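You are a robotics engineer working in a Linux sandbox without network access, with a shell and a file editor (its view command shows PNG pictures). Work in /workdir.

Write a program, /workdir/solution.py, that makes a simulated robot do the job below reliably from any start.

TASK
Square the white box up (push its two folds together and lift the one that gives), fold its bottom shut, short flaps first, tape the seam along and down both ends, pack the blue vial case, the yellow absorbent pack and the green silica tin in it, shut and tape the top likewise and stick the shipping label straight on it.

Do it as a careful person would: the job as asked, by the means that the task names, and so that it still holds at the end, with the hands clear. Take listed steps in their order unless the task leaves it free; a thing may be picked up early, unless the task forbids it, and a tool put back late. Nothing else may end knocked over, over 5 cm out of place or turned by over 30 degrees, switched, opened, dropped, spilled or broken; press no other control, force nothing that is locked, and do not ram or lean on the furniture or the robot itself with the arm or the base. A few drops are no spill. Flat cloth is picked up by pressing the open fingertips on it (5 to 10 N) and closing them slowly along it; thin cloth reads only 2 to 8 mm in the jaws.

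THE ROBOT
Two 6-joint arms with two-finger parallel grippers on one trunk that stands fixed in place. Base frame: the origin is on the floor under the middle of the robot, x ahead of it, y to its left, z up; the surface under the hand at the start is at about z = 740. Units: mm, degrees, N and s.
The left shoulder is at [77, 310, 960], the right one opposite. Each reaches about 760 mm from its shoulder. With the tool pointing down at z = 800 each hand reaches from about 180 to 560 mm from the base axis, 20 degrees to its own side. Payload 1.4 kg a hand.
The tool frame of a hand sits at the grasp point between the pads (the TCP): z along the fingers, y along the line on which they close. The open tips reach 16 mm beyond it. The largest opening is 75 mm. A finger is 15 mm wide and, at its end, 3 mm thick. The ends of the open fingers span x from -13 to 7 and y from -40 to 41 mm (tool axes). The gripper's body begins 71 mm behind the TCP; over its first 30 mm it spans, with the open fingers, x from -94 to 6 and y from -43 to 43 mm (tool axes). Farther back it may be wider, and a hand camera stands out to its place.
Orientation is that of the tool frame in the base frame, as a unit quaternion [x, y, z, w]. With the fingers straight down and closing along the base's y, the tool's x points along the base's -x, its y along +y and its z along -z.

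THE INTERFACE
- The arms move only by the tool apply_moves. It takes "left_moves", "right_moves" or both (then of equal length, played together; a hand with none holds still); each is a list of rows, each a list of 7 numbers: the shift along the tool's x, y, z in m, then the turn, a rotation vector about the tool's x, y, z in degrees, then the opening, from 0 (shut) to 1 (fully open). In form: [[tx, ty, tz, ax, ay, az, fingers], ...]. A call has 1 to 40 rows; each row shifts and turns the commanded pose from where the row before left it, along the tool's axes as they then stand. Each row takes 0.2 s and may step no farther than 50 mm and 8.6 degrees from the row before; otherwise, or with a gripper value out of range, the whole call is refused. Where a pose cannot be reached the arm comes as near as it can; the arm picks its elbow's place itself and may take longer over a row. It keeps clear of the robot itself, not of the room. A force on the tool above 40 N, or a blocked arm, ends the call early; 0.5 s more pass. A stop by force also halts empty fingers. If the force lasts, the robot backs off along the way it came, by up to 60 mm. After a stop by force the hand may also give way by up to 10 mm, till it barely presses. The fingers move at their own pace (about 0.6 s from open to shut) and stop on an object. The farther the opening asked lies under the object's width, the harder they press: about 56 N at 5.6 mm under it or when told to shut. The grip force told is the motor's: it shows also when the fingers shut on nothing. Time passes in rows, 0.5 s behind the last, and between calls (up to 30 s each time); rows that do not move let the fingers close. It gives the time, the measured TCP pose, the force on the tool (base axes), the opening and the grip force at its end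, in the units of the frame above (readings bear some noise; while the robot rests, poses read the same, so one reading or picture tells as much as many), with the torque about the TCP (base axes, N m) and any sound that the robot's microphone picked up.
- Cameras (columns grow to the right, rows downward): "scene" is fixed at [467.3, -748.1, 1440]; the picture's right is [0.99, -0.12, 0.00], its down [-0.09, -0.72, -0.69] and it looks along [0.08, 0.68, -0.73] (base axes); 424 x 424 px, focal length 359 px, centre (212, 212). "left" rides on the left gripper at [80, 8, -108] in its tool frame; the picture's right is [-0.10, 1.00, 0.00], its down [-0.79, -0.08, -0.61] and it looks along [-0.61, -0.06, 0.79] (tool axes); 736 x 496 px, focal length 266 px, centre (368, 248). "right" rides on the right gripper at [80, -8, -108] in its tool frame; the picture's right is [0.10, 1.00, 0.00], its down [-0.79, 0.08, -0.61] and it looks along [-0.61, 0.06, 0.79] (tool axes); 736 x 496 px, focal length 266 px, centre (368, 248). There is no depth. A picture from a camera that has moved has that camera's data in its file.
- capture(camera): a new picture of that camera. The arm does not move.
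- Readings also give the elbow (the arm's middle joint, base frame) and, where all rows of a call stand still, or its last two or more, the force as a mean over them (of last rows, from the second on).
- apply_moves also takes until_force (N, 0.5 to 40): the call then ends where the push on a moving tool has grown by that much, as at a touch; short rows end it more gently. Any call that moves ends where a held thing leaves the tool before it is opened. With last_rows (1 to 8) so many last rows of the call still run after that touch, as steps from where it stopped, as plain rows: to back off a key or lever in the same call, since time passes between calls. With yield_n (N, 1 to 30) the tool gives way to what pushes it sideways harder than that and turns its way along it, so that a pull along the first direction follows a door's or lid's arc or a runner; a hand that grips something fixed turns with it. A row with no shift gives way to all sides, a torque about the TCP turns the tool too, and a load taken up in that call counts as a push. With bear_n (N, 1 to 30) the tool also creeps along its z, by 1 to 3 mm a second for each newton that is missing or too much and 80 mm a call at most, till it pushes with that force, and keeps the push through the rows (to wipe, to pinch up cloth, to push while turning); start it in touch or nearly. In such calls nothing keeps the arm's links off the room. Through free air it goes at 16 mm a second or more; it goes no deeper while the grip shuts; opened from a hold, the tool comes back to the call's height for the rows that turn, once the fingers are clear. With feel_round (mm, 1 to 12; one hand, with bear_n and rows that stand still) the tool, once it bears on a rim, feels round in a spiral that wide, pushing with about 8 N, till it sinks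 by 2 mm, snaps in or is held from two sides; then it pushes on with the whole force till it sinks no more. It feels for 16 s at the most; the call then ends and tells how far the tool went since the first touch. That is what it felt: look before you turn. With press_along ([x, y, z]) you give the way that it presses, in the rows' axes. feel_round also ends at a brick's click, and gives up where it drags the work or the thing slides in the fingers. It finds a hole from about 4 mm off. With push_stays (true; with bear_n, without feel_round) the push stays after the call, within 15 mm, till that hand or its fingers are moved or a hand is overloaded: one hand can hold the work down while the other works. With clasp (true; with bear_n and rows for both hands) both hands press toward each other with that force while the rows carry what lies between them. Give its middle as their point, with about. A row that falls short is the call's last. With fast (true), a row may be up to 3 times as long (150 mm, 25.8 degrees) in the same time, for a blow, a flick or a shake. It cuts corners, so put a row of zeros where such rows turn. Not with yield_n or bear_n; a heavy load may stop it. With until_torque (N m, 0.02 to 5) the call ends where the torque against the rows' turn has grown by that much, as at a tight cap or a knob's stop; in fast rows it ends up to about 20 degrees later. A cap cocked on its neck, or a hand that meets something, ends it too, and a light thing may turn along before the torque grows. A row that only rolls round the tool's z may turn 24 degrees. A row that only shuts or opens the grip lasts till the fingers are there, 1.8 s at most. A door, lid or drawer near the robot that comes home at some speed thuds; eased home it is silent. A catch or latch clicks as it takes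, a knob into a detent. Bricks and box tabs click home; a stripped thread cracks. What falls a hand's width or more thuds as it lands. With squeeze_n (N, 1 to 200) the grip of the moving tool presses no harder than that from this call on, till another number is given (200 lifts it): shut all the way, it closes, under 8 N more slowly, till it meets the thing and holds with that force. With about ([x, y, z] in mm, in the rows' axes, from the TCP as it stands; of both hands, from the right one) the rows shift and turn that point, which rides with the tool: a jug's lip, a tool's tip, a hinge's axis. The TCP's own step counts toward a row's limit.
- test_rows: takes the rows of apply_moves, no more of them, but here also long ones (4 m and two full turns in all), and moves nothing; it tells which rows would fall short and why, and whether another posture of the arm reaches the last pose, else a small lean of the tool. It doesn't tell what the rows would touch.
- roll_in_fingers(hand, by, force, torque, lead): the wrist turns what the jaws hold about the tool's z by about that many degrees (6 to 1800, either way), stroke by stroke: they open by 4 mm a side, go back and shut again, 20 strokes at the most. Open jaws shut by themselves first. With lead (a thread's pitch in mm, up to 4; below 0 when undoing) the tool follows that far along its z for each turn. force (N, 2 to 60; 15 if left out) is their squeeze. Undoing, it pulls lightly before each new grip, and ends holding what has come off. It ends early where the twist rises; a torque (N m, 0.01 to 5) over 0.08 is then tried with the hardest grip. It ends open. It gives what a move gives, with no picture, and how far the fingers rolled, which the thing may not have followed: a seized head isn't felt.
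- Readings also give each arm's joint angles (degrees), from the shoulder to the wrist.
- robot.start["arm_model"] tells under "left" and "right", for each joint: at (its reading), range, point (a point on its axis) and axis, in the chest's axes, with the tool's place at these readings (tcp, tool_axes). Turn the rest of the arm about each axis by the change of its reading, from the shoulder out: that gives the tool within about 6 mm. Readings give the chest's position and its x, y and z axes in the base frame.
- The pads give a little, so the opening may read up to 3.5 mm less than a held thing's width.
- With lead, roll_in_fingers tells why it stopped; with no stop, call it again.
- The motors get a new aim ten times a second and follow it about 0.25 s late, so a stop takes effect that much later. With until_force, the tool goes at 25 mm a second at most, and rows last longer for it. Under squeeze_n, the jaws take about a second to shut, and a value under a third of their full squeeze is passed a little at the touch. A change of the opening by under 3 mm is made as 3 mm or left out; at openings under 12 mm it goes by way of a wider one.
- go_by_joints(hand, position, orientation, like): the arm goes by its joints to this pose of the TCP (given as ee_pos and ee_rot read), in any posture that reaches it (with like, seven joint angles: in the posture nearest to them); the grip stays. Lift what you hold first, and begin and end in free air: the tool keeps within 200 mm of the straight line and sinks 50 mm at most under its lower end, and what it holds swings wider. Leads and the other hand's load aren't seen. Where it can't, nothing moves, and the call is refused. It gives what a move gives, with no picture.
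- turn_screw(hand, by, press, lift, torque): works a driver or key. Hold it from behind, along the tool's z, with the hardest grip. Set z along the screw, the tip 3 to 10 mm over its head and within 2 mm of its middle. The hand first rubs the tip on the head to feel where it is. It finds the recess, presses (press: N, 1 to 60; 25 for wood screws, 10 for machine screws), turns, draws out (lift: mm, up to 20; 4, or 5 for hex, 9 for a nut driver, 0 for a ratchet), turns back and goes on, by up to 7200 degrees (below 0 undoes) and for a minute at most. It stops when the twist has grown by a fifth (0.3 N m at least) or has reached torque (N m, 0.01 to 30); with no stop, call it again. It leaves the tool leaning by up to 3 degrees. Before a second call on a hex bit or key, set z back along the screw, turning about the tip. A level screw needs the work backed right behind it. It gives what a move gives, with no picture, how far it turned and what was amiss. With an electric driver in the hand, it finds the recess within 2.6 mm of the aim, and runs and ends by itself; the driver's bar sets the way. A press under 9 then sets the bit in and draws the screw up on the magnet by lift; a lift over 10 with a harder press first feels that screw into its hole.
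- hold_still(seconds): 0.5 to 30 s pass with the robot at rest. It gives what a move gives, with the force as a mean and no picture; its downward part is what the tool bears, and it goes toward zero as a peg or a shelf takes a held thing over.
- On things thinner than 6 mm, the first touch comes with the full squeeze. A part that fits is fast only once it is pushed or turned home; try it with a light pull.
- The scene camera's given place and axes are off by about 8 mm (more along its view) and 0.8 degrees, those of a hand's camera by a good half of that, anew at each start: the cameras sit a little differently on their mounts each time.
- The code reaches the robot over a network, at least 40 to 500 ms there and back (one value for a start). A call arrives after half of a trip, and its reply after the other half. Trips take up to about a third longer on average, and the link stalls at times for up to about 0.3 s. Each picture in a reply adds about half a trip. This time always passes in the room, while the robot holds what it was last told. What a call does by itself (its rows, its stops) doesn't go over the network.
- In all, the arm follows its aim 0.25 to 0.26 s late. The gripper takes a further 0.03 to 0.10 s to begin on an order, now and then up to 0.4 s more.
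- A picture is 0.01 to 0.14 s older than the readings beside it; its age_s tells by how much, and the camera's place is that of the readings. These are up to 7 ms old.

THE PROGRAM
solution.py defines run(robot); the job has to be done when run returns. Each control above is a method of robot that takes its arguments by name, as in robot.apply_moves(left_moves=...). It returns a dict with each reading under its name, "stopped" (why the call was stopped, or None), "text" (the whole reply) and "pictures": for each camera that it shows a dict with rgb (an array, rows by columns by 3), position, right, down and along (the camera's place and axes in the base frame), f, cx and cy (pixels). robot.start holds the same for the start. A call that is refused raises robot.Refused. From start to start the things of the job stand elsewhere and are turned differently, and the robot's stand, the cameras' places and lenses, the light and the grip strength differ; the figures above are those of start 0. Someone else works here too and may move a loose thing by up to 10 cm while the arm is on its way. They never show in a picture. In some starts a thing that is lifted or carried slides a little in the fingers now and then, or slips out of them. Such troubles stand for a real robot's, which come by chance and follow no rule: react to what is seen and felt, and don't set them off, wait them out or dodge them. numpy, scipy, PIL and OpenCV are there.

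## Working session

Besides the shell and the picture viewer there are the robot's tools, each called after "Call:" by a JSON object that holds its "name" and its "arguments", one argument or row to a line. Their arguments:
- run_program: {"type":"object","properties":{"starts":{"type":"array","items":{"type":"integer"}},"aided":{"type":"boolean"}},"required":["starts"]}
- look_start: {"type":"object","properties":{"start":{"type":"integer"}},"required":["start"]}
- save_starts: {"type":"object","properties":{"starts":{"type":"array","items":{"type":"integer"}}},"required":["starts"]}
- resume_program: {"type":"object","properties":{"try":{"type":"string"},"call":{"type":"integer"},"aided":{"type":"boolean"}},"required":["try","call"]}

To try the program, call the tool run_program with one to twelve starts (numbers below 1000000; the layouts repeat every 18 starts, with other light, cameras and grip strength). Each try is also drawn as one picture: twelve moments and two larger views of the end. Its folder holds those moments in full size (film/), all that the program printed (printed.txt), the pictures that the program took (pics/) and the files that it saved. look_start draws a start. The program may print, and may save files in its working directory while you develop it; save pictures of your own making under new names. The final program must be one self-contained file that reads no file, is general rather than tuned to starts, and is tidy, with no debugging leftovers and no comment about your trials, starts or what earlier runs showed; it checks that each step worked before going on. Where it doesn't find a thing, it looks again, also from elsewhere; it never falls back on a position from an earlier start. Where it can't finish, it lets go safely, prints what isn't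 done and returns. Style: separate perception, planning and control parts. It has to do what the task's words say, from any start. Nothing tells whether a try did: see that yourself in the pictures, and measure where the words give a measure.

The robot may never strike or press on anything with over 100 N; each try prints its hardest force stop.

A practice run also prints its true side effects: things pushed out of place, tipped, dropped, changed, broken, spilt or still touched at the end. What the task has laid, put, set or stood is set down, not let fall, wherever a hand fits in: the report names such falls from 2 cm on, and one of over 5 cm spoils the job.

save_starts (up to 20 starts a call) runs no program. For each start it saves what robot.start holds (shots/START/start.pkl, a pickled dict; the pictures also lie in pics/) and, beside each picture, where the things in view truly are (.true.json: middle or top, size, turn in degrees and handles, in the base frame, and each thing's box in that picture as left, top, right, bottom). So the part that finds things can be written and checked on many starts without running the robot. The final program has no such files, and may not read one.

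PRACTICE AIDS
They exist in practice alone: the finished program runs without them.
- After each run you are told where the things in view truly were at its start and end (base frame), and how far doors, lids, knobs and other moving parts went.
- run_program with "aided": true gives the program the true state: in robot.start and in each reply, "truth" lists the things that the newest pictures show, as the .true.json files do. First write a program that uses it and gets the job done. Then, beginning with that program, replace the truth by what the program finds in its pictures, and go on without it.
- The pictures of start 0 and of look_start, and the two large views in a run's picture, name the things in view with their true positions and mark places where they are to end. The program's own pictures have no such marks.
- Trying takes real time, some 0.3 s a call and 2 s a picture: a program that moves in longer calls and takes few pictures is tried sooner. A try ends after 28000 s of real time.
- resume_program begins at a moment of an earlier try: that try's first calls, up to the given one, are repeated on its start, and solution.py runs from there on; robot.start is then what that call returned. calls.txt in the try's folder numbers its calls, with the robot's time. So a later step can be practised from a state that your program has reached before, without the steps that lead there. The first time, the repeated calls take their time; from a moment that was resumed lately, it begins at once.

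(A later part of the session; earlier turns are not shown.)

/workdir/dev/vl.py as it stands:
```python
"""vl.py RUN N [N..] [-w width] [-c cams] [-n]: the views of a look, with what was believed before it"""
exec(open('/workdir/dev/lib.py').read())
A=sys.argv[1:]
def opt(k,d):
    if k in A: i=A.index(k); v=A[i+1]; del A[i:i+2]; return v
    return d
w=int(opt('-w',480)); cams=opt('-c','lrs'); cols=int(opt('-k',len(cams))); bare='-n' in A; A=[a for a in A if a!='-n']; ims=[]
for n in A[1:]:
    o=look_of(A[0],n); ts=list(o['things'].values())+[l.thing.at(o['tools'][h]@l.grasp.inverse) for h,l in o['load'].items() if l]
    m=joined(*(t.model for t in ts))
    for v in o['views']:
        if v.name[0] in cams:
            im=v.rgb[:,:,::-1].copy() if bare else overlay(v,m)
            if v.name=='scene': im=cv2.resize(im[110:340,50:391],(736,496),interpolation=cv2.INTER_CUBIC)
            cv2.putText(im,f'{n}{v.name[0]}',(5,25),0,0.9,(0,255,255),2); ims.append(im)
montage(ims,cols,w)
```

```bash
cd /workdir; tail -40 runs/122_start50/log.txt; cat src/e_planning.py
```

```text
  [668] t pack (353,455,-91) T (358,446,-91) z755 0s
A try failed, as there is no room to pack the yellow absorbent pack.
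== r668 call 668 t=1254
  [678] box (394,-12,89) tip0 lean0 [0,0,0,0] T (392,-18,89) z792 tip0 wall90 lb90 fb90 bb90 rb90 1s
 FAIL packing (373,2,74) marg1@above5=9 body1@lower8=10
 setting_aside  w0.0 0s  
  [682] t pack (354,456,-91) T (358,446,-91) z755 0s
  [686] t pack (353,455,-90) T (358,446,-91) z755 0s
  [698] t pack (355,457,-91) T (359,448,-91) z755 0s
 FAIL packing (372,2,74) marg1@above5=8 body1@lower8=10
 setting_aside  w0.0 0s  
  [702] t pack (354,458,-91) T (359,448,-91) z755 0s
  [706] t pack (354,459,-90) T (359,448,-91) z755 0s
  [718] t pack (355,454,-90) T (358,445,-91) z755 0s
 FAIL packing (378,51,120) marg1@above5=9 edge@ready0=4 feeder/3@ready0=10
 setting_aside  w0.0 0s  
  [722] t pack (354,453,-90) T (358,445,-91) z755 0s
  [726] t pack (353,455,-90) T (358,445,-91) z755 0s
  [738] t pack (354,456,-90) T (358,447,-90) z755 0s
A try failed, as there is no room to pack the yellow absorbent pack.
== r738 call 738 t=1367
  [748] box (393,-12,89) tip0 lean0 [0,0,0,0] T (392,-18,89) z792 tip0 wall90 lb90 fb90 bb90 rb90 1s
 FAIL packing (378,51,120) marg1@above5=9 edge@ready0=4 feeder/3@ready0=10
 setting_aside  w0.0 0s  
  [752] t pack (353,457,-89) T (358,447,-90) z755 0s
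  [756] t pack (354,457,-89) T (358,447,-90) z755 0s
  [768] t pack (353,455,-89) T (356,447,-90) z755 0s
 FAIL packing (378,51,120) marg1@above5=9 edge@ready0=4 feeder/3@ready0=10
 setting_aside  w0.0 0s  
  [772] t pack (353,456,-89) T (356,447,-90) z755 0s
  [776] t pack (352,457,-89) T (356,447,-90) z755 0s
  [788] t pack (355,456,-90) T (358,447,-90) z755 0s
 FAIL packing (378,51,120) marg1@above5=9 edge@ready0=4 feeder/3@ready0=10
 setting_aside  w0.0 0s  
  [792] t pack (353,456,-89) T (358,447,-90) z755 0s
  [796] t pack (354,456,-89) T (358,447,-90) z755 0s
  [808] t pack (356,455,-89) T (359,447,-90) z755 0s
A try failed, as there is no room to pack the yellow absorbent pack.
ERR Trouble('7 tries in a row failed') ['persist:2568']
== err call 808 t=1473


# ======================================================================================
# Planning
# ======================================================================================

FINGERTIP = vec(0, 0, 15)

# Where a tool is to be, how far its fingers are open (None: as they are), and the force with
# which it is to push at a point of its own.
Aim = namedtuple("Aim", "tool grip push at", defaults=(None, ZERO, FINGERTIP))


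def told_joints(hand, aim, offsets, burden=0.0):
    """The joint angles to command so that the tool is at its aim and pushes as it should."""
    q = joints_at(hand, aim.tool)
    torque = burden + (jacobian(hand, q, aim.tool @ aim.at).T @ aim.push if aim.push.any() else 0)
    return q - offsets + np.degrees(torque / JOINT_STIFFNESS)


TRAVEL_GAP = 22.0
JOINT_STEP = 4.0


class Route:
    """Finds a way in joint space for one arm, round blocks and the other arm."""

    def __init__(self, hand, offsets, shape_at, blocks, other_arm, start, goal):
        self.hand, self.offsets, self.shape_at = hand, offsets, shape_at
        self.blocks, self.other_arm = blocks, other_arm
        self.start, self.goal, self.gap = start, goal, TRAVEL_GAP
        self.ends = [(q, self.clearance(q)) for q in (start, goal)]
        self.margin = min(5.0, joint_margin(start - offsets), joint_margin(goal - offsets)) - 0.1

    def clearance(self, q):
        shape = self.shape_at(q)
        return min(gaps(shape, self.blocks).min(), gap_between(guarded(self.hand, q, shape), self.other_arm))

    def is_free(self, q):
        """Near its two ends the way may lie as close to things as the ends themselves do."""
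        needed = min(self.gap, *(gap - 2 + self.gap / 60 * np.abs(q - end).max() for end, gap in self.ends))
        return joint_margin(q - self.offsets) >= self.margin and joint_margin(q) > 0 and self.clearance(q) >= needed

    def is_open(self, a, b):
        return all(self.is_free(q) for q in joint_line(a, b, JOINT_STEP / 2)[::-1])

    def find(self):
        for self.gap, tries in ((TRAVEL_GAP, 300), (TRAVEL_GAP / 2, 1200)):
            way = [self.start, self.goal] if self.is_open(self.start, self.goal) else self._search(tries)
            if way:
                return way
        raise Trouble(f"the {self.hand} arm finds no free way")

    def _search(self, tries):
        random = np.random.default_rng(0)
        low, high = np.minimum(self.start, self.goal), np.maximum(self.start, self.goal)
        trees = [self._sprout(self.start), self._sprout(self.goal)]
        for attempt in range(tries):
            spread = 25 + attempt / 8
            target = np.clip(random.uniform(low - spread, high + spread), JOINT_LOW, JOINT_HIGH)
            one = self._grow(trees[attempt % 2], target, 8)
            two = self._grow(trees[1 - attempt % 2], one[-1], 200)
            if np.allclose(one[-1], two[-1]):
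                way = one + two[-2::-1]
                return self._shorten(way[::-1] if attempt % 2 else way)
        return None

    def _sprout(self, root):
        """A tree whose first branches lead the tool straight up, back and outward."""
        tool, tree = tool_at(self.hand, root), [[root]]
        ways_out = UP, -tool.R[:, 2], vec(0, SIDE[self.hand], 0)
        for direction in (*ways_out, *map(sum, combinations(ways_out, 2))):
            way = [root]
            for distance in range(10, 160, 10):
                q = joints_at(self.hand, tool.shifted(direction * distance))
                if np.abs(q - way[-1]).max() > 3 * JOINT_STEP or not self.is_free(q):
                    break
                way = way + [q]
                tree.append(way)
        return tree

    def _grow(self, tree, target, steps):
        """A tree is a list of ways from its root; the nearest one is led on toward the target."""
        way = min(tree, key=lambda w: np.linalg.norm(w[-1] - target))
        for q in joint_line(way[-1], target, JOINT_STEP * 0.75)[:steps]:
            if not self.is_free(q):
                break
            way = way + [q]
            tree.append(way)
        return way

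    def _shorten(self, way):
        short, at = [way[0]], 0
        while at < len(way) - 1:
            ahead = range(len(way) - 1, at + 1, -2)
            at = next((k for k in ahead if self.is_open(way[at], way[k])), at + 1)
            short.append(way[at])
        return short


def joint_line(a, b, step):
    return np.linspace(a, b, int(np.abs(b - a).max() / step) + 2)[1:]


def mirrored(hand, q):
    """A posture of the left arm, as this arm takes it."""
    side = SIDE[hand]
    return np.asarray(q, float) * vec(side, 1, 1, 1, side, side)


def leaning(toward, by, yaw=0.0):
    """The tool pointing down, turned by yaw, then leant so that it points toward a bearing."""
    return rot_z(toward) @ rot_y(-by) @ rot_z(yaw - toward) @ DOWN
```

```bash
cd /workdir; cat src/f_control.py; cat dev/slides.py
```

```text
# ======================================================================================
# Control
# ======================================================================================

# What a hand carries: the thing as it lay, and the tool's frame in that of the thing.
Load = namedtuple("Load", "thing grasp")


class Arms:
    """Moves both arms by true poses of their tools, allowing for their soft, offset joints."""

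    def __init__(self, robot):
        self.robot, self.reply = robot, robot.start
        self.offsets = {hand: np.zeros(6) for hand in HANDS}
        self.load, self.heard = dict.fromkeys(HANDS), ""
        self.aim = {hand: Aim(self.tool(hand), 1.0) for hand in HANDS}
        self.told = {hand: tool_at(hand, self.readings(hand)) for hand in HANDS}

    # --- readings ---

    def readings(self, hand):
        j, side = self.reply[hand + "_joint angles"], -SIDE[hand]
        return vec(side * j[0], j[1], j[3], j[4], side * (j[5] - 90), side * j[6])

    def joints(self, hand):
        return self.readings(hand) + self.offsets[hand]

    def tool(self, hand):
        return tool_at(hand, self.joints(hand))

    def width(self, hand):
        return self.reply[hand + "_grip_width"]

    def lag(self, hand):
        """How far the working point of a hand is from its aim."""
        aim = self.aim[hand]
        return np.linalg.norm(self.tool(hand) @ aim.at - aim.tool @ aim.at)

    def borne(self):
        """The upward force on both hands together, as the motors tell it."""
        return sum(self.reply[hand + "_force"][2] for hand in HANDS)

    def pushing(self, hand, at=FINGERTIP):
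        """The force that the hand exerts, judged by how far its joints give."""
        give = np.radians(joints_at(hand, self.told[hand]) - self.readings(hand))
        trust = 1 / vec(1.2, 1.2, 1.2, 0.1, 0.1, 0.08)
        levers = jacobian(hand, self.joints(hand), self.tool(hand) @ at).T
        return np.linalg.lstsq(levers * trust[:, None], JOINT_STIFFNESS * give * trust, rcond=None)[0]

    def shape(self, hand, q=None, grip=None):
        q = self.joints(hand) if q is None else q
        shape = arm_shape(hand, q, self.width(hand) / FULL_OPENING if grip is None else grip)
        if self.load[hand]:
            thing, grasp = self.load[hand]
            shape = balls(shape, carried(tool_at(hand, q) @ grasp.inverse, bulk(thing.form)))
        return shape

    def recalibrate(self, offsets):
        self.offsets = offsets
        for hand in HANDS:
            q = joints_at(hand, self.told[hand]) + offsets[hand]
            self.aim[hand] = Aim(tool_at(hand, q), self.aim[hand].grip)

    def anchor(self, hand):
        """Makes the robot's own idea of the commanded pose the same as the one kept here."""
        told = self.told[hand]
        self._call(self.robot.go_by_joints, hand=hand, position=told.p.tolist(),
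                   orientation=Rotation.from_matrix(told.R).as_quat().tolist(),
                   like=list(self.reply[hand + "_joint angles"]))

    def relax(self, *hands):
        """Makes the hands aim for where they are."""
        for hand in hands:
            self.aim[hand] = Aim(self.tool(hand), self.aim[hand].grip)
            self.told[hand] = tool_at(hand, self.readings(hand))
            with suppress(Trouble):
                self.anchor(hand)

    # --- moves ---

    def move(self, step=30.0, turn=6.0, squeeze=None, **ways):
        """Leads each named hand straight through its aims, in step with the other one."""
        ways = {hand: [as_aim(aim) for aim in (way if isinstance(way, list) else [way])]
                for hand, way in ways.items()}
        tracks = {hand: [self.aim[hand]] for hand in ways}
        for k in range(max(map(len, ways.values()))):
            legs = {hand: (tracks[hand][-1], way[min(k, len(way) - 1)]) for hand, way in ways.items()}
            count = max(rows_needed(a, b, step, turn) for a, b in legs.values())
            for hand, (a, b) in legs.items():
                tracks[hand] += [between(a, b, (i + 1) / count) for i in range(count)]
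        self._play({hand: track[1:] for hand, track in tracks.items()}, {"squeeze_n": squeeze} if squeeze else {})

    def follow(self, poses, step=6.0, turn=3.0, squeeze=None):
        """Goes through the poses of a script."""
        ways = {hand: [self.aim[hand]] for hand in HANDS if any(hand in pose.aims for pose in poses)}
        for pose, (hand, way) in product(poses, ways.items()):
            way.append(pose.aims.get(hand, way[-1]))
        self.move(step, turn, squeeze, **{hand: way[1:] for hand, way in ways.items()})

    def grip(self, squeeze=200, **grips):
        self.move(squeeze=squeeze, **{hand: [self.aim[hand]._replace(grip=grip)] * 2
                                      for hand, grip in grips.items()})

    def withdraw(self, hand):
        """Lets go of whatever is in the fingers, and draws the hand back as far as its joints allow."""
        self.grip(**{hand: min(self.width(hand) + 14, FULL_OPENING) / FULL_OPENING})
        tool = self.aim[hand].tool
        for away in (tool.backed(80), tool.backed(40).raised(40), tool.raised(50), tool.backed(30)):
            if joint_margin(joints_at(hand, away)) > 3:
                self.move(8, **{hand: away})
                return

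    def travel(self, blocks, **goals):
        """Takes each named hand to its aim through free air."""
        goals = {hand: as_aim(goal) for hand, goal in goals.items()}
        goals = {hand: between(self.aim[hand], goal, 1.0) for hand, goal in goals.items()}
        routes = self._routes(blocks, goals)
        for stage in [routes] if self._fit_together(routes, goals) else [[r] for r in routes]:
            count = max(len(way) for _, way in stage)
            self.move(step=45, turn=7.5, **{
                hand: [Aim(tool_at(hand, way[min(k, len(way) - 1)]), goals[hand].grip)
                       for k in range(count)] for hand, way in stage})

    def _routes(self, blocks, goals):
        """The ways of the hands, in an order in which they can be gone one after the other."""
        failure = None
        for order in (list(goals), list(goals)[::-1])[:len(goals)]:
            at, routes = {hand: joints_at(hand, self.aim[hand].tool) for hand in HANDS}, []
            try:
                for hand in order:
                    goal, other = joints_at(hand, goals[hand].tool), OTHER[hand]
                    if joint_margin(goal) < 0:
                        raise Trouble(f"the {hand} hand cannot reach its goal")
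                    grip = goals[hand].grip
                    route = Route(hand, self.offsets[hand], partial(self.shape, hand, grip=grip), blocks,
                                  guarded(other, at[other], self.shape(other, at[other])), at[hand], goal)
                    if route.ends[1][1] < -3:
                        raise Trouble(f"the {hand} hand has no room at its goal")
                    way = route.find()
                    routes.append((hand, np.vstack([joint_line(a, b, 6) for a, b in zip(way, way[1:])])))
                    at[hand] = goal
                return routes
            except Trouble as trouble:
                failure = trouble
        raise failure

    def _fit_together(self, routes, goals):
        if len(routes) < 2:
            return True
        apart = []
        for k in range(max(len(way) for _, way in routes)):
            at = {hand: way[min(k, len(way) - 1)] for hand, way in routes}
            apart.append(gap_between(*(guarded(hand, q, self.shape(hand, q, goals[hand].grip)) for hand, q in at.items())))
        return min(apart) >= min(2 * TRAVEL_GAP, apart[0], apart[-1])

    def _command(self, hand, aim):
        """The pose to tell the robot for an aim."""
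        burden = 0.0
        if self.load[hand]:
            thing, grasp = self.load[hand]
            burden = jacobian(hand, joints_at(hand, aim.tool), (aim.tool @ grasp.inverse).p)[2] * thing.holding.weight
        q = told_joints(hand, aim, self.offsets[hand], burden)
        if joint_margin(q) < 0:
            raise Trouble(f"the {hand} hand cannot reach {aim.tool.p.round()}")
        return tool_at(hand, q)

    def _play(self, tracks, options):
        commands = {hand: [self.told[hand]] + [self._command(hand, aim) for aim in track]
                    for hand, track in tracks.items()}
        count, self.heard = len(next(iter(tracks.values()))), ""
        for first in range(0, count, 40):
            part = range(first, min(first + 40, count))
            rows = {hand + "_moves": [row(*commands[hand][k:k + 2], tracks[hand][k].grip) for k in part]
                    for hand in tracks}
            self._call(self.robot.apply_moves, **rows, **options)
            for hand in tracks:
                self.aim[hand], self.told[hand] = tracks[hand][part[-1]], commands[hand][part[-1] + 1]
            self.heard += str(self.reply.get("heard") or "")
            stopped = self.reply["stopped"]
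            if stopped or "out of reach" in self.reply["text"]:
                self.relax(*tracks)
                raise Trouble(f"a move was stopped: {stopped}" if stopped else "an arm fell short of its aim")

    def _call(self, control, **arguments):
        try:
            self.reply = control(**arguments)
        except self.robot.Refused as refusal:
            raise Trouble(f"the robot refused a move: {refusal}") from refusal


def as_aim(goal):
    return goal if isinstance(goal, Aim) else Aim(goal)


def rows_needed(a, b, step, turn):
    distance, angle = a.tool.apart(b.tool)
    return int(max(1, np.ceil(max(distance / step, angle / turn, np.linalg.norm(b.push - a.push) / 3))))


def between(a, b, share):
    return Aim(a.tool.toward(b.tool, share), a.grip if b.grip is None else b.grip,
               a.push + (b.push - a.push) * share, a.at + (b.at - a.at) * share)


def row(before, after, grip):
    change = before.inverse @ after
    return [*(change.p / 1000).tolist(), *turn_of(change.R).tolist(), float(grip)]
import glob,re,sys,numpy as np
for f in sorted(glob.glob(f'runs/{sys.argv[1]}*/log.txt')):
    L=open(f).read().split('\n'); out=[]
    G=[(i,[float(x) for x in m.groups()]) for i,l in enumerate(L) if (m:=re.search(r'pe gun \(.* T \((-?\d+),(-?\d+),(-?\d+)\)',l))]
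    for i,l in enumerate(L):
        if 'slide_in_jaws' in l:
            a=[g for k,g in G if k<i][-1:]; b=[g for k,g in G if k>i][:1]
            if a and b:
                a,b=np.array(a[0]),np.array(b[0]); t=np.radians(a[2]); d=b-a
                out.append(f'{float(l.split()[-1]):.1f}: along {d[0]*np.cos(t)+d[1]*np.sin(t):.0f} across {-d[0]*np.sin(t)+d[1]*np.cos(t):.0f} turn {d[2]:.0f}')
    print(f[5:17],' | '.join(out))
```

```bash
cd /workdir; sed -n 225,300p src/e_planning3.py; grep -n "def inset" -A12 src/d_perception.py; grep -n "class Bench" -A32 src/d_perception.py
```

```text
    """Each short flap, already bent, is pushed deep into the box, so that it springs back to about level."""
    def add(name, hands, angle, tilt=32, **how):
        script.add(name, carton.without(*SHORT_FLAPS), **{hand: on_flap(
            carton, HANDS.index(hand), axes((-SIDE[hand] * tan(tilt), -tan(forward), -1), SIDE[hand] * X),
            near, angle, **how) for hand in hands})

    script = Script()
    add("ready", HANDS, 0, out=28, radius=105)
    add("fold", HANDS, 0, out=15)
    for angle, force in ((20, 0), (45, 3), (70, 4), (100, 4), (130, 4)):
        add("fold", HANDS, angle, force=force)
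    for hand, (angle, tilt) in product(HANDS, ((145, 20), (160, 8), (170, 7), (160, 8), (145, 20), (130, 35))):
        add("fold", [hand], angle, tilt, force=2)
    for angle, radius in ((100, 57), (60, 57), (30, 110)):
        add("leave", HANDS, angle, radius=radius)
    script.result = carton.expected(85, *SHORT_FLAPS)
    return script


@recipe(right_along=(-40, -15, 40), right_slant=(-0.1, 0.3, 0.9), right_tilt=(15, 30, 50),
        left_along=(-10, 15, 50), left_slant=(0, 0.15, 0.6), left_tilt=(35, 52, 68))
def folding_long(carton, right_along, right_slant, right_tilt, left_along, left_slant, left_tilt):
    """Both long flaps, already bent, are pushed level. The fingertips leave outward, lest they clasp the rising flaps."""
    right, left = (right_slant, -sin(right_tilt), -cos(right_tilt)), (-sin(left_tilt), left_slant, -cos(left_tilt))

    def add(name, angle, **how):
        script.add(name, carton.folded(max(angle, 35), *LONG_FLAPS).without(*SHORT_FLAPS),
                   right=on_flap(carton, 2, axes(right, Y), right_along, angle, **how),
                   left=on_flap(carton, 3, axes(left, Y), left_along, angle, **how))

    script = Script()
    add("ready", 15, out=20, radius=105)
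    for angle, force in ((15, 0), (35, 0), (55, 3), (75, 4), (90, 6), (97, 7)):
        add("fold", angle, force=force)
    for angle, force, radius in ((88, 3, 50), (65, 0, 46), (40, 0, 46), (15, 0, 55)):
        add("leave", angle, force=force, radius=radius)
    add("leave", 15, out=20, radius=105)
    script.result = carton.expected(46, *LONG_FLAPS)
    return script


@recipe(station=TAPING_STATION, hold_along=(50, 68, 85), hold_tilt=(22, 32, 38), brace_along=(-30, 45, 62),
        brace_toward=(100, 130, 150), brace_tilt=(35, 62, 76), brace_grip=(0.6, 0.8, 1), flip=[0, 180])
def taping(carton, gun, grasp, hold_along, hold_tilt, brace_along, brace_toward, brace_tilt, brace_grip, flip,
           clearance=10):
    """The left hand holds the flaps shut, then steadies the box; the right one rolls the tape on.

    A box that stands on its open flaps is steadied lightly, as it sways under a load.
    """
    script, top, box = Script(), carton.top, replace(carton, flaps=SHUT).solid
    wall = END_WALL + ROLLER_RADIUS

    def roll(name, along, height, lean, push=ZERO, **left):
        R = axes(Y, (-sin(lean), 0, -cos(lean)))
        place = top @ placing(ROLLER, vec(along, 0, height), R)
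        aim = Aim(place @ grasp, 0.0, top.R @ push, grasp.inverse @ ROLLER)
        script.add(name, box, carried=gun.at(place).model, right=aim, **left)

    def hold(height, force=0, back=0):
        return touch(top, (hold_along + back, 0, height), axes((-sin(hold_tilt), 0, -cos(hold_tilt)), X), -UP, force, 1.0)

    def brace(height, force=0):
        across = -66 + brace_grip * FULL_OPENING / 2 * abs(cos(brace_toward))
        return touch(top, (brace_along, across, height), leaning(brace_toward, brace_tilt, brace_toward + flip),
                     -UP, force, brace_grip)

    # The arm is so soft at the roller that it is led clear past each corner before it presses the other way.
    on_top, pause = ROLLER_RADIUS, -25
    roll("ready", -wall - 40, -25, -2, left=hold(95, back=20))
    for height, force in ((45, 0), (0, 12), (0, 26)):
        script.add("hold", box, left=hold(height, force))
    for along, height, force in ((-wall - 15, -TAPE_END, 0), (-wall, -TAPE_END, 0), (-wall, -TAPE_END, 5), (-wall, -14, 5)):
        roll("wall", along, height, -10, X * force)
    roll("corner", -wall, on_top + clearance, -3, 3 * X)
    roll("corner", 8 - END_WALL, on_top + clearance, -3)
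    roll("start", 8 - END_WALL, on_top, -3, -6 * UP)
512:    def inset(self, points):
513-        """How far points lie inside the table's edges."""
514-        x, y = points[..., 0], points[..., 1]
515-        return np.minimum(x - self.near, np.minimum(y - self.right, self.left - y))
516-
517-    def measure_table(self, views):
518-        bare = colour_map(views, ["table"], 0) > 0.45
519-        rows, columns = np.flatnonzero(bare.sum(1) > 30), np.flatnonzero(bare.sum(0) > 12)
520-        if not len(rows) or not len(columns):
521-            raise Trouble("the table is not to be seen")
522-        self.near, self.right, self.left = GRID_X[rows[0]], GRID_Y[columns[0]], GRID_Y[columns[-1]]
523-
524-    def spot(self, name, views):
489:class Bench:
490-    """What is known of the table and of the things on it."""
491-
492-    def __init__(self):
493-        self.things = {}
494-        self.near, self.right, self.left = GRID_X[0], GRID_Y[0], GRID_Y[-1]
495-
496-    @property
497-    def table(self):
498-        return block((self.near + 400, (self.left + self.right) / 2, TABLE - 50), (800, self.left - self.right, 100))
499-
500-    @property
501-    def fixtures(self):
502-        """The trunk, and the wall that may stand at the table's left edge."""
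503-        return [*TRUNK, block((self.near + 200, self.left + 90, TABLE + 400), (1400, 200, 1000))]
504-
505-    def blocks(self, *without):
506-        """Everything that stands on the table or about it."""
507-        return self.fixtures + [b for name, thing in self.things.items() if name not in without for b in thing.model.blocks]
508-
509-    def put(self, thing):
510-        self.things[thing.name] = thing
511-
512-    def inset(self, points):
513-        """How far points lie inside the table's edges."""
514-        x, y = points[..., 0], points[..., 1]
515-        return np.minimum(x - self.near, np.minimum(y - self.right, self.left - y))
516-
517-    def measure_table(self, views):
518-        bare = colour_map(views, ["table"], 0) > 0.45
519-        rows, columns = np.flatnonzero(bare.sum(1) > 30), np.flatnonzero(bare.sum(0) > 12)
520-        if not len(rows) or not len(columns):
521-            raise Trouble("the table is not to be seen")
```

```bash
cd /workdir; cat dev/lib.py; ls dev; cat dev/harness.py 2>/dev/null | head -150
```

```text
import pickle,glob,time,sys
for f in sorted(glob.glob('/workdir/src/[a-y]_*.py')): exec(compile(open(f).read(),f,'exec'))
exec(open('/workdir/dev/harness.py').read())
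np.set_printoptions(precision=1,suppress=True,linewidth=200)
def given(p): return Frame(p['position'],np.column_stack([p['right'],p['down'],p['along']]))
def mkview(p,white=np.ones(3)):
    c=p['cam']; robot=balls(*(arm_shape(h,p['q'][h],p['w'][h]/75) for h in HANDS))
    return View(c,p,given(p) if c=='scene' else tool_at(c,p['q'][c])@camera_mount(c),robot,white,110)
def truth_of(log):
    T={}
    for p in log:
        t=p['truth'] or []; t=t['things'] if isinstance(t,dict) else t
        for x in t: T[x['name']]=x
    return T
def true_frames(T):
    o={}
    for n,k,d in ((CASE,CASE,0),(PACK,PACK,0),(TIN,TIN,0),(GUN,'red tape gun',0),(FEEDER,'label feeder',90)):
        if k in T: o[n]=level(*T[k]['centre'][:2],T[k]['yaw']+d)
    if GUN in o: o[GUN]=o[GUN]@Frame((37.5,8.5,0))
    if 'white box' in T: o[FLAT]=level(*T['white box']['centre'][:2],T['white box']['yaw']+90)@Frame((0,-75,0))
    if 'box leaflet' in T: o[LEAFLET]=level(*T['box leaflet']['centre'][:2],T['box leaflet']['yaw']+90)@Frame((-96.5,0,0))
    return o
def overlay(view,model,blocks=(),scale=1):
    im=cv2.resize(view.rgb[:,:,::-1],None,fx=scale,fy=scale,interpolation=cv2.INTER_CUBIC); m=cv2.resize(view.free,im.shape[1::-1])==0; im[m]=(im[m]*0.7+[60,0,0]).astype(np.uint8)
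    s=view.shows(model.edges,[*model.blocks,*blocks]); u=(view.project(model.edges[s])[0]+.5)*scale-.5
    for x in u: cv2.circle(im,tuple((x*16).astype(int).tolist()),20,(255,0,255),-1,cv2.LINE_AA,4)
    return im
def montage(ims,cols,w=None,name='a'):
    if w: ims=[cv2.resize(i,(w,int(i.shape[0]*w/i.shape[1])),interpolation=cv2.INTER_AREA) for i in ims]
    H=max(i.shape[0] for i in ims); W=max(i.shape[1] for i in ims); ims=[cv2.copyMakeBorder(i,0,H-i.shape[0],0,W-i.shape[1],0) for i in ims]; ims+=[ims[0]*0]*(-len(ims)%cols)
    cv2.imwrite(f'/workdir/v/{name}.png',np.vstack([np.hstack(ims[i:i+cols]) for i in range(0,len(ims),cols)]))
def diff(a,b,period=360): return np.r_[(a.p-b.p)[:2],wrap(a.yaw-b.yaw,period)]

def look_of(r,n):
    o=loads(open(glob.glob(f'/workdir/runs/{r}*/look{int(n):03d}.pkl')[0],'rb').read()); vs=[]
    for name,p,cam,free,white in o['views']:
        v=View(name,{**p,'rgb':cv2.imdecode(p['rgb'],1)},cam,None,white,110); v.free=cv2.imdecode(free,0); vs.append(v)
    b=Bench(); b.near,b.right,b.left=o['bench']; b.things.update(o['things']); o['views'],o['bench']=vs,b; return o
bench1.pkl
bench13.pkl
bench14.pkl
bench4.pkl
bench8.pkl
boxlib.py
cal_test.py
calba.py
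calba2.py
calba3.py
calfit.py
calfree.pkl
calmatch.pkl
calposes.pkl
cam.py
camerr.py
collect.py
crop.py
dry.py
drystubs.py
dryx.py
e1.py
e10.py
e11.py
e2.py
e3.py
e4.py
e5.py
e6.py
e7.py
e8.py
e9.py
ed.py
ends.py
fake.py
feet.py
fitkin.py
flapcurves.py
flapcurves0.pkl
flapcurves1.pkl
flapdata.pkl
flapdata.py
geo.py
gunlib.py
gunortho.py
harness.py
kin.py
last
layouts.pkl
layouts.py
lib.py
lib0.py
m.py
mem.py
memlog.sh
mk
mk.py
ortho.py
pick_poses.py
rel.py
reloc.py
search1.py
search2.py
search3.py
shifts.py
slides.py
stiff.py
t.py
t1.py
t10.py
t11.py
t12.py
t13.py
t14.py
t15.py
t16.py
t2.py
t3.py
t4.py
t5.py
t6.py
t7.py
t8.py
t9.py
tapes.py
top.py
tp.py
truecams.pkl
two.py
view.py
vl.py
win.py
x0.py
x1.py
x2.py


# ---- development harness ----
import pickle,sys,types,time,base64,io,traceback,zlib
np.set_printoptions(precision=1,suppress=True,linewidth=200)
class Proxy:
    def __init__(s,robot,n=0): s.robot=robot; s.n=n; s.start=robot.start; s.Refused=robot.Refused; s.truth={}; s.clock=0
    def __getattr__(s,name):
        f=getattr(s.robot,name)
        def call(**k):
            s.n+=1; o=f(**k); t=o.get('truth') or []; t=t['things'] if isinstance(t,dict) else t
            s.clock=o.get('clock',s.clock)
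            if name=='capture':
                for x in t: s.truth[x['name']]=dict(x,n=s.n)
            if o.get('heard') or o.get('stopped'): print(f'  [{s.n}] heard',o.get('heard'),'stopped',o.get('stopped'))
            odd=[l for l in o.get('text','').split('\n') if l and not l.startswith(("stops so far",'left_','right_','clock','chest','truth','heard','left joints','right joints','stopped'))] if name!='capture' else []
            if odd: print(f'  [{s.n}] TEXT',' '.join(odd)[:300])
            return o
        return call
def _new(c): return object.__new__(c)
class _P(pickle.Pickler):
    def persistent_id(s,o):
        if isinstance(o,Proxy): return 'robot'
        if isinstance(o,(type,types.FunctionType)) and globals().get(o.__name__) is o and o.__module__==__name__: return o.__name__
    def reducer_override(s,o):
        if isinstance(o,Thing): return type(o),tuple(getattr(o,f) for f in o.__dataclass_fields__)
        if isinstance(o,(Load,Aim,Block,Balls)): return type(o),tuple(o)
        if isinstance(o,Frame): return Frame,(o.p,o.R)
        if isinstance(o,(Job,Eyes,Bench)): return _new,(type(o),),o.__dict__
        if isinstance(o,Arms): return _new,(Arms,),{**o.__dict__,'reply':{k:v for k,v in o.reply.items() if k not in('pictures','truth')}}
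        return NotImplemented
class _U(pickle.Unpickler):
    robot=None
    def persistent_load(s,i): return s.robot if i=='robot' else thing_at if i=='Thing' else (lambda *a:Load(*a[:2])) if i=='Load' else globals()[i]
def dumps(o): b=io.BytesIO(); _P(b).dump(o); return b.getvalue()
def loads(b,robot=None): u=_U(io.BytesIO(b)); u.robot=robot; return u.load()
def f3(p): return f'({p.p[0]:.0f},{p.p[1]:.0f},{p.yaw:.0f})'
def show(t): return f3(t.place)+' SIDE'*getattr(t,'on_side',0)+(f' tip{t.tip:.0f} lean{t.lean:.0f} {np.round(t.flaps).astype(int).tolist()}'.replace(', ',',') if t.name==BOX else '')
def true_of(name,T,n):
    T={k:v for k,v in T.items() if v['n']>n-4}; V=np.array
    if name in (BOX,FLAT):
        if 'white box' not in T: return ''
        if name==FLAT: return f3(level(*T['white box']['centre'][:2],T['white box']['yaw']+90)@Frame((0,-75,0)))
        W={k:T['white box %s wall'%k] for k in ('right','back','left') if 'white box %s wall'%k in T}; F=V(T['white box']['centre'],float)
        if not W: return 'no wall'
        z=-unit(next(iter(W.values()))['axis'])
        if 'back' in W: e=unit(V(W['back']['pivot'],float)-W['back']['centre']); c=(F+W['back']['centre'])/2
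        elif 'right' in W: e=unit(V(W['right']['pivot'])-F); c=F+W['right']['centre']-W['right']['pivot']
        else: h=V(W['left']['pivot'],float)-W['left']['centre']; c=F+h; e=unit(F+2*h-W['left']['pivot'])
        fl=' '.join(f"{k.split()[2][0]}{k.split()[3][0]}{v.get('now',0):.0f}" for k,v in T.items() if k.endswith('flap') and abs(v.get('now',0))>3)
        return f"({c[0]:.0f},{c[1]:.0f},{bearing(e[1],e[0])%180:.0f}) z{c[2]:.0f} tip{np.degrees(np.arccos(z[2])):.0f} wall{next(iter(W.values())).get('now',0):.0f} {fl}"
    k={GUN:'red tape gun',LEAFLET:'box leaflet'}.get(name,name)
    if k not in T: return ''
    f=level(*T[k]['centre'][:2],T[k]['yaw']+90*(name==FEEDER))
    return f3(f@Frame((37.5,8.5,0)) if name==GUN else f)+f" z{T[k]['centre'][2]:.0f}"
COL='marg1 tab1 body1 fing1 marg2 tab2 body2 fing2 arms held edge'.split()
def why(pl,script,lim=3):
    own,oth=pl.shortfalls(script); names=[n for n,r in script.items() for _ in r]; o=[]
    for j in range(own.shape[1]):
        i=own[:,j].argmax()
        if own[i,j]>lim: o.append(f'{COL[j]}@{names[i]}{i}={own[i,j]:.0f}')
    for j in range(oth.shape[1]):
        i=oth[:,j].argmax()
        if oth[i,j]>lim and pl.names[j] not in ITEM_SIZE: o.append(f'{pl.names[j][-6:]}/{i%4}@{names[i//4]}{i//4}={oth[i,j]:.0f}')
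    return ' '.join(o)
WHY_SHIFT=False; R_=None; LOOKS={}
def instrument():
    find,plan,look=Bench.find,Planner.plan,Eyes.look
    def find2(s,name,views,others=()):
        t=time.process_time(); was=s.things.get(name); ok=find(s,name,views,others)
        if R_.n>45 or not ok: print(f'  [{R_.n}] {name[-6:]}',show(s.things[name]) if ok else 'NOT FOUND, guess '+(show(was) if was else ''),'T',true_of(name,R_.truth,R_.n),f'{time.process_time()-t:.0f}s')
        return ok
    def plan2(s,rec,*mv):
        t=time.process_time(); w=rec.write
        while hasattr(w,'func'): w=w.func
        try: p=plan(s,rec,*mv)
        except Trouble:
            p=s._tune(rec,rec.station,ITEM_SIZE); print(' FAIL',w.__name__,f3(p.place or s.thing.place),why(s,p.script)); raise
        if p.place and WHY_SHIFT: h=s._tune(rec,None,ITEM_SIZE); print('   here',f3(s.thing.place),why(s,h.script))
        print(f' {w.__name__}','->'+f3(p.place) if p.place else '',f'w{p.worst:.1f} {time.process_time()-t:.0f}s',[k[-4:] for k in p.in_the_way] or '',why(s,p.script)); return p
    def look2(s,*names,**k):
        vs=look(s,*names,**k)
        if s.scene is not None:
            d=dict(n=R_.n,job=JOB,views=[(v.name,{**v.picture,'rgb':cv2.imencode('.jpg',v.rgb,[1,97])[1]},v.camera,cv2.imencode('.png',v.free)[1],v.white) for v in vs],things=dict(JOB.things),truth=dict(R_.truth),tools={h:s.arms.tool(h) for h in HANDS},load=dict(s.arms.load),bench=(JOB.bench.near,JOB.bench.right,JOB.bench.left))
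            open(f'look{R_.n:03d}.pkl','wb').write(dumps(d))
        return vs
    play=Arms._play
    def play2(s,tracks,options):
        try: return play(s,tracks,options)
        finally:
            f=sys._getframe(2)
            while f.f_code.co_name in('follow','grip','travel','move'): f=f.f_back
            o=f'{R_.n} {f.f_code.co_name} {len(next(iter(tracks.values())))}r'
            for h in tracks:
                a=tracks[h][-1]; t=s.tool(h); o+=f" | {h[0]} at {(a.tool@a.at).round().astype(int)} off {t@a.at-a.tool@a.at} {t.apart(a.tool)[1]:.0f}d ask {a.push.round().astype(int)} push {s.pushing(h,a.at).round().astype(int)} F {np.round(s.reply[h+'_force']).astype(int)} w {s.width(h):.1f}"
            open('moves.txt','a').write(' '.join(o.split()).replace('[ ','[')+'\n')
    Arms._play=play2
    rec=Job.recover
    def logged(name):
        f=globals()[name]
        def g(*a): r=f(*a); print(f'  [{R_.n}]',name,r); return r
        globals()[name]=g
    logged('slide_in_jaws'); logged('fit_across')
    def rec2(s): checkpoint(f'r{R_.n}'); return rec(s)
    Job.recover=rec2
    Bench.find,Planner.plan,Eyes.look=find2,plan2,look2
def checkpoint(tag):
    open(f'cp_{tag}.pkl','wb').write(dumps((R_.n,JOB))); print(f'== {tag} call {R_.n} t={R_.clock:.0f}',flush=True)
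def snap(tag=''):
    JOB.eyes.look(); print(f'  [{R_.n}] {tag}',true_of(BOX,R_.truth,R_.n))
def run(robot):
    global R_,JOB
    R_=Proxy(robot); instrument()
    import builtins
    def say(*a,**k):
        t=' '.join(map(str,a)); open('log.txt','a').write(t+'\n')
        if EXTRA or t.startswith(('A try','ERR',' FAIL','Giving','END')): builtins.print((f'[{R_.n}] ' if not EXTRA else '')+t[:230],flush=True)
    globals()['print']=say
    if STATE: R_.n,JOB=loads(zlib.decompress(base64.b64decode(STATE)),R_)
    else: JOB=Job(R_)
    job=JOB
    JOB.__dict__.setdefault('movable',set(ITEM_SIZE))
    if isinstance(JOB.packed,set): JOB.packed={k:Item(k,Frame()) for k in JOB.packed}
    try:
        if EXTRA: exec(EXTRA,globals(),) 
        for k,(what,step) in enumerate(job.steps()):
            if FIRST<=k<LAST:
                checkpoint(k); print('  ',what)
                job.persist(step) if hasattr(job,'persist') and not RAW else step()
        checkpoint(min(LAST,99)); print('END',f'cpu {time.process_time():.0f}')
    except Exception:
        e=sys.exc_info(); print('ERR',repr(e[1])[:200],[f'{f.name}:{f.lineno}' for f in traceback.extract_tb(e[2])][1:]); checkpoint('err')
```

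```bash
cd /workdir; cat runs/122_start49/log.txt | cut -c1-200 | head -150
```

```text
== 0 call 0 t=0
   find the things
== 1 call 29 t=53
   square the box up
 opening  w7.4 18s ['pack'] marg1@then26=4 arms@over21=3 xtures/0@then26=4 feeder/3@rest16=7
 setting_aside  w0.0 0s  
  [37] pe gun NOT FOUND, guess (605,-237,28) T  0s
  [43] pe gun NOT FOUND, guess (605,-237,28) T (608,-250,27) z769 0s
  [49] t pack (354,468,-91) T (371,460,88) z755 0s
 opening ->(460,5,0) w2.9 15s  
 dragging  w4.4 1s [' tin'] pe gun/3@shift7=4
 setting_aside  w0.0 0s  
  [53] ca tin (396,-218,1) T (397,-228,-85) z758 0s
  [57] pe gun NOT FOUND, guess (605,-237,28) T (608,-250,27) z769 1s
  [57] ca tin (397,-220,1) T (397,-228,-85) z758 0s
  [63] pe gun NOT FOUND, guess (605,-237,28) T (608,-250,27) z769 0s
  [69] ca tin (355,-399,1) T (354,-406,-85) z758 0s
 dragging  w4.4 1s  pe gun/3@shift7=4
  [73] pe gun NOT FOUND, guess (605,-237,28) T (608,-250,27) z769 1s
  [73] t pack (358,469,-91) T (371,460,88) z755 0s
  [73] at box (437,95,-1) T (443,83,-2) 1s
  [80] pe gun NOT FOUND, guess (605,-237,28) T (608,-250,27) z769 1s
  [80] at box (461,3,1) T (467,-5,1) 1s
 opening  w2.9 0s  
  [84] pe gun NOT FOUND, guess (605,-237,28) T (608,-250,27) z769 1s
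  [84] at box (463,6,2) T (467,-5,1) 0s
  [99] box (462,57,91) tip90 lean7 [0,0,0,0] T (468,49,91) z818 tip90 wall82  3s
== 2 call 99 t=228
   stand the box on end
 standing_up ->(546,-28,89) w1.7 5s  
 shifting  w0.0 0s  
  [103] pe gun NOT FOUND, guess (605,-237,28) T (608,-250,27) z769 1s
  [103] box (462,58,91) tip90 lean7 [0,0,0,0] T (468,49,91) z818 tip90 wall82  1s
  [110] pe gun (609,-235,28) T (608,-250,27) z769 0s
  [110] box (552,-30,90) tip90 lean8 [0,0,0,0] T (556,-42,89) z818 tip90 wall82  1s
 standing_up  w2.1 1s  
  [114] pe gun NOT FOUND, guess (609,-235,28) T (608,-250,27) z769 0s
  [114] box (551,-31,90) tip90 lean8 [0,0,0,0] T (556,-42,89) z818 tip90 wall82  1s
  [131] box (397,-13,95) tip0 lean1 [0,0,0,0] T (402,-22,94) z866 tip180 wall89  1s
== 3 call 131 t=303
   fold the bottom's short flaps in
 folding_short  w5.9 3s  arms@fold8=6
 bending  w1.5 0s  
  [135] box (397,-14,96) tip0 lean1 [0,0,0,0] T (402,-22,94) z866 tip180 wall89  1s
 bending  w0.2 0s  
  [143] box (401,-18,96) tip0 lean1 [0,0,0,0] T (405,-26,94) z866 tip180 wall88 lb15 1s
  [151] box (399,-13,98) tip0 lean3 [0,15,0,0] T (403,-21,96) z866 tip180 wall87 rb16 lb15 2s
 folding_short ->(442,46,98) w4.3 4s  arms@fold8=4
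 shifting  w0.0 1s  
  [155] pe gun NOT FOUND, guess (609,-235,28) T  1s
  [155] box (399,-12,97) tip0 lean3 [0,15,0,0] T (403,-21,96) z866 tip180 wall87 rb16 lb15 0s
  [162] pe gun (604,-253,36) T  0s
  [162] box (445,46,100) tip0 lean4 [0,15,0,0] T (480,45,114) z866 tip180 wall69 bb-3 rb16 lb14 1s
 folding_short  w4.7 1s  arms@fold8=5
  [166] feeder NOT FOUND, guess (654,327,-4) T  1s
  [166] box (465,67,114) tip0 lean5 [0,15,0,0] T (480,45,114) z866 tip180 wall69 bb-3 rb16 lb14 1s
 folding_short ->(442,46,98) w4.3 5s  arms@fold8=4
 shifting  w0.7 1s  
  [170] box (461,55,108) tip0 lean8 [0,15,0,0] T (480,45,114) z866 tip180 wall69 bb-3 rb16 lb14 1s
  [177] pe gun NOT FOUND, guess (604,-253,36) T  1s
  [177] box (426,41,115) tip0 lean12 [0,15,0,0] T (432,36,115) z866 tip180 wall69 bb-3 rb15 lb14 1s
 folding_short ->(445,-8,91) w4.2 5s  arms@fold8=4
 shifting  w0.0 1s  
  [181] pe gun (597,-240,31) T  1s
  [181] box (426,40,115) tip0 lean13 [0,15,0,0] T (432,36,115) z866 tip180 wall69 bb-3 rb15 lb14 1s
  [188] pe gun (607,-237,29) T (608,-250,27) z769 0s
  [188] box (410,-9,109) tip0 lean17 [0,15,0,0] T (414,-16,108) z866 tip180 wall68 bb-3 rb15 lb14 1s
 folding_short ->(449,0,93) w4.6 4s  arms@fold8=5
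 shifting  w0.0 1s  
  [192] pe gun NOT FOUND, guess (607,-237,29) T  1s
  [192] box (409,-7,109) tip0 lean20 [0,15,0,0] T (414,-16,108) z866 tip180 wall68 bb-3 rb15 lb14 1s
  [199] pe gun NOT FOUND, guess (607,-237,29) T  1s
  [199] box (430,4,129) tip0 lean21 [0,15,0,0] T (434,-6,127) z866 tip180 wall68 bb-3 rb15 lb13 1s
 folding_short ->(433,36,97) w4.6 6s  arms@fold8=5
 shifting  w3.4 2s  marg1@leave8=3 xtures/0@ready0=3
  [203] box (428,5,129) tip0 lean23 [0,15,0,0] T (434,-6,127) z866 tip180 wall68 bb-3 rb15 lb13 1s
  [210] box (435,37,96) tip0 lean14 [0,15,0,0] T (440,32,94) z866 tip180 wall81 rb16 lb13 1s
 folding_short  w4.3 1s  arms@fold8=4
  [214] pe gun NOT FOUND, guess (607,-237,29) T  1s
  [214] box (435,40,96) tip0 lean11 [0,15,0,0] T (440,32,94) z866 tip180 wall81 rb16 lb13 1s
  [222] box (436,39,94) tip0 lean3 [85,88,0,0] T (442,30,93) z866 tip180 wall87 rb90 lb90 2s
== 4 call 222 t=518
   shut and tape the bottom
 parking_gun  w0.0 0s  
  [226] pe gun (605,-237,28) T (608,-250,27) z769 0s
  [230] pe gun (605,-236,28) T (608,-250,27) z769 0s
  [242] pe gun (522,-404,60) T (522,-416,60) z769 0s
 taping ->(491,-173,138) w2.4 4s  
 shifting  w1.5 2s  
  [246] box (438,40,95) tip0 lean3 [90,90,0,0] T (442,30,93) z866 tip180 wall87 rb90 lb90 1s
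  [254] box (490,-172,143) tip0 lean2 [90,90,0,0] T (492,-180,142) z866 tip180 wall87 rb84 lb87 1s
 taping  w4.2 1s  marg1@wall7=4
 bending  w1.9 1s  
  [258] box (484,-189,135) tip0 lean3 [90,90,0,0] T (484,-198,133) z866 tip180 wall87 rb84 lb86 1s
 bending  w0.9 0s  
  [262] box (484,-188,135) tip0 lean3 [90,90,0,0] T (484,-198,133) z866 tip180 wall87 rb84 lb86 1s
 bending  w0.4 2s  
  [270] box (484,-192,134) tip0 lean3 [90,90,35,0] T (485,-200,132) z866 tip180 wall87 fb35 rb84 lb88 1s
 folding_long  w0.1 0s  
  [278] box (481,-195,134) tip0 lean2 [90,90,35,32] T (482,-206,132) z866 tip180 wall89 bb33 fb34 rb86 lb87 1s
  [285] box (478,-196,135) tip0 lean0 [90,90,46,46] T (479,-206,133) z866 tip180 wall89 bb47 fb47 rb87 lb87 2s
 taping  w0.1 1s  
 taking_gun  w0.0 0s  
  [289] ca tin (347,-398,1) T (354,-406,-85) z758 0s
  [289] pe gun (519,-406,61) T (522,-416,60) z769 0s
  [293] pe gun (520,-406,61) T (522,-416,60) z769 0s
  [297] slide_in_jaws 3.474221718957752
 taping  w0.1 1s  
  [299] slide_in_jaws 3.7855827311998063
  [301] box (481,-198,135) tip0 lean1 [90,90,46,46] T (479,-206,133) z866 tip180 wall89 bb47 fb47 rb87 lb87 1s
  [301] fit_across -6
 taping  w0.1 0s  
  [304] heard rip, rip, rip stopped None
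  [306] heard rip, rip, rip stopped None
  [311] heard rip, rip, rip, rip stopped None
  [312] heard rip, rip, rip, rip stopped None
  [313] heard rip stopped None
  [317] heard snap stopped None
  [324] pe gun (533,-396,61) T (537,-405,60) z769 0s
  [327] box (485,-200,136) tip0 lean1 [90,90,90,90] T (484,-210,133) z866 tip180 wall91 bb90 fb90 rb90 lb90 1s
A try failed, as the tape does not cover the seam.
== r333 call 333 t=769
  [343] box (482,-200,136) tip0 lean-0 [90,90,79,81] T (484,-210,133) z866 tip180 wall91 bb90 fb90 rb90 lb90 2s
 taping  w1.3 1s  
 taking_gun  w0.0 0s  
  [347] pe gun (533,-395,61) T (537,-405,60) z769 0s
  [351] pe gun (534,-394,61) T (537,-405,60) z769 0s
  [355] slide_in_jaws 3.131628402964123
 taping  w1.3 1s  
  [357] slide_in_jaws 3.1337246415006925
  [359] box (483,-202,136) tip0 lean2 [90,90,79,81] T (484,-210,133) z866 tip180 wall91 bb90 fb90 rb90 lb90 1s
  [359] fit_across -4
 taping  w1.1 0s  
  [362] heard rip, rip, rip stopped None
  [364] heard rip, rip, rip stopped None
  [369] heard rip, rip, rip, rip stopped None
  [370] heard rip, rip, rip stopped None
  [371] heard rip stopped None
  [372] heard rip, snap stopped None
  [382] pe gun (536,-393,61) T (539,-402,60) z769 0s
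  [385] box (488,-204,137) tip0 lean2 [90,90,90,90] T (488,-214,135) z866 tip180 wall91 bb90 fb90 rb90 lb90 1s
== 5 call 391 t=914
   turn the box over
 laying_down ->(490,1,90) w2.9 3s  
 shifting  w0.0 1s  
  [395] box (487,-205,137) tip180 lean0 [0,0,0,0] T (488,-214,135) z866 tip180 wall89 bb90 fb90 rb90 lb90 1s
  [403] box (482,10,90) tip180 lean0 [0,0,0,0] T (484,1,88) z866 tip180 wall89 bb90 fb90 rb90 lb90 1s
 laying_down  w2.9 1s  
  [407] box (481,11,90) tip180 lean0 [0,0,0,0] T (484,1,88) z866 tip180 wall89 bb90 fb90 rb90 lb90 1s
  [414] box (471,-7,89) tip90 lean0 [0,0,0,0] T (476,-16,88) z818 tip90 wall89 bb90 fb90 rb90 lb90 1s
```

```bash
cd /workdir; export OMP_NUM_THREADS=1; ls runs/122_start49/look3[23]*; python dev/vl.py 122_start49 327 330 333 -w 600 -n; grep -n "^SEAM\|^TAIL\|^UNDER_LABEL" -A2 src/*.py; grep -n "def share_coloured" -A22 src/d_perception.py
```

```text
runs/122_start49/look324.pkl
runs/122_start49/look327.pkl
runs/122_start49/look330.pkl
runs/122_start49/look333.pkl
src/c_models.py:202:SEAM = vec(*product(range(-100, 101, 20), (-8, 8), [LID + 1]))
src/c_models.py:203:TAIL = vec(*product([HALF_LENGTH + 3], (-8, 0, 8), (LID - 16, LID - 24, LID - 32)))
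src/c_models.py-204-# Points inside the open box, and points on the tape that the label hides.
src/c_models.py-205-INSIDE = vec(*product(range(-100, 101, 5), range(-70, 71, 5), [0]))
src/c_models.py:206:UNDER_LABEL = vec(*product(range(-45, 46, 5), (4, 12), [LID + 1]))
src/c_models.py-207-UPRIGHT, SHUT = (0.0, 0.0, 0.0, 0.0), (90.0, 90.0, 90.0, 90.0)
src/c_models.py-208-
260:def share_coloured(points, colour, views, blocks):
261-    """The share of the points, as often as they are seen, that have a colour; None if hardly any is seen."""
262-    seen = np.concatenate([view.read(view.coloured[colour], view.project(points[view.shows(points, blocks)])[0])
263-                           for view in views])
264-    return seen.mean() if len(seen) > len(points) / 3 else None
265-
266-
267-def locate(form, guess, reach, turn, views, blocks=()):
268-    found = search(form, guess, reach, turn, views, blocks) if reach else guess
269-    if reach > 40 or turn > 30:
270-        found = search(form, found, 20, 15, views, blocks)
271-    return nudged(found, refine(lambda values: form.at(nudged(found, values)), (8, 8, 8), views, blocks))
272-
273-
274-def fit_thing(guess, reach, turn, views, blocks):
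275-    if guess.name == BOX:
276-        return fit_carton(guess, reach, turn, views, blocks)
277-    return guess.at(locate(guess.form, guess.place, reach, 1 if guess.is_round else turn, views, blocks))
278-
279-
280-def fit_carton(guess, reach, turn, views, blocks):
281-    """The box near a guess, with the lean of its walls and the angles of the flaps that are in doubt."""
282-    loose = not guess.bottom_shut and guess.flaps != SHUT
```

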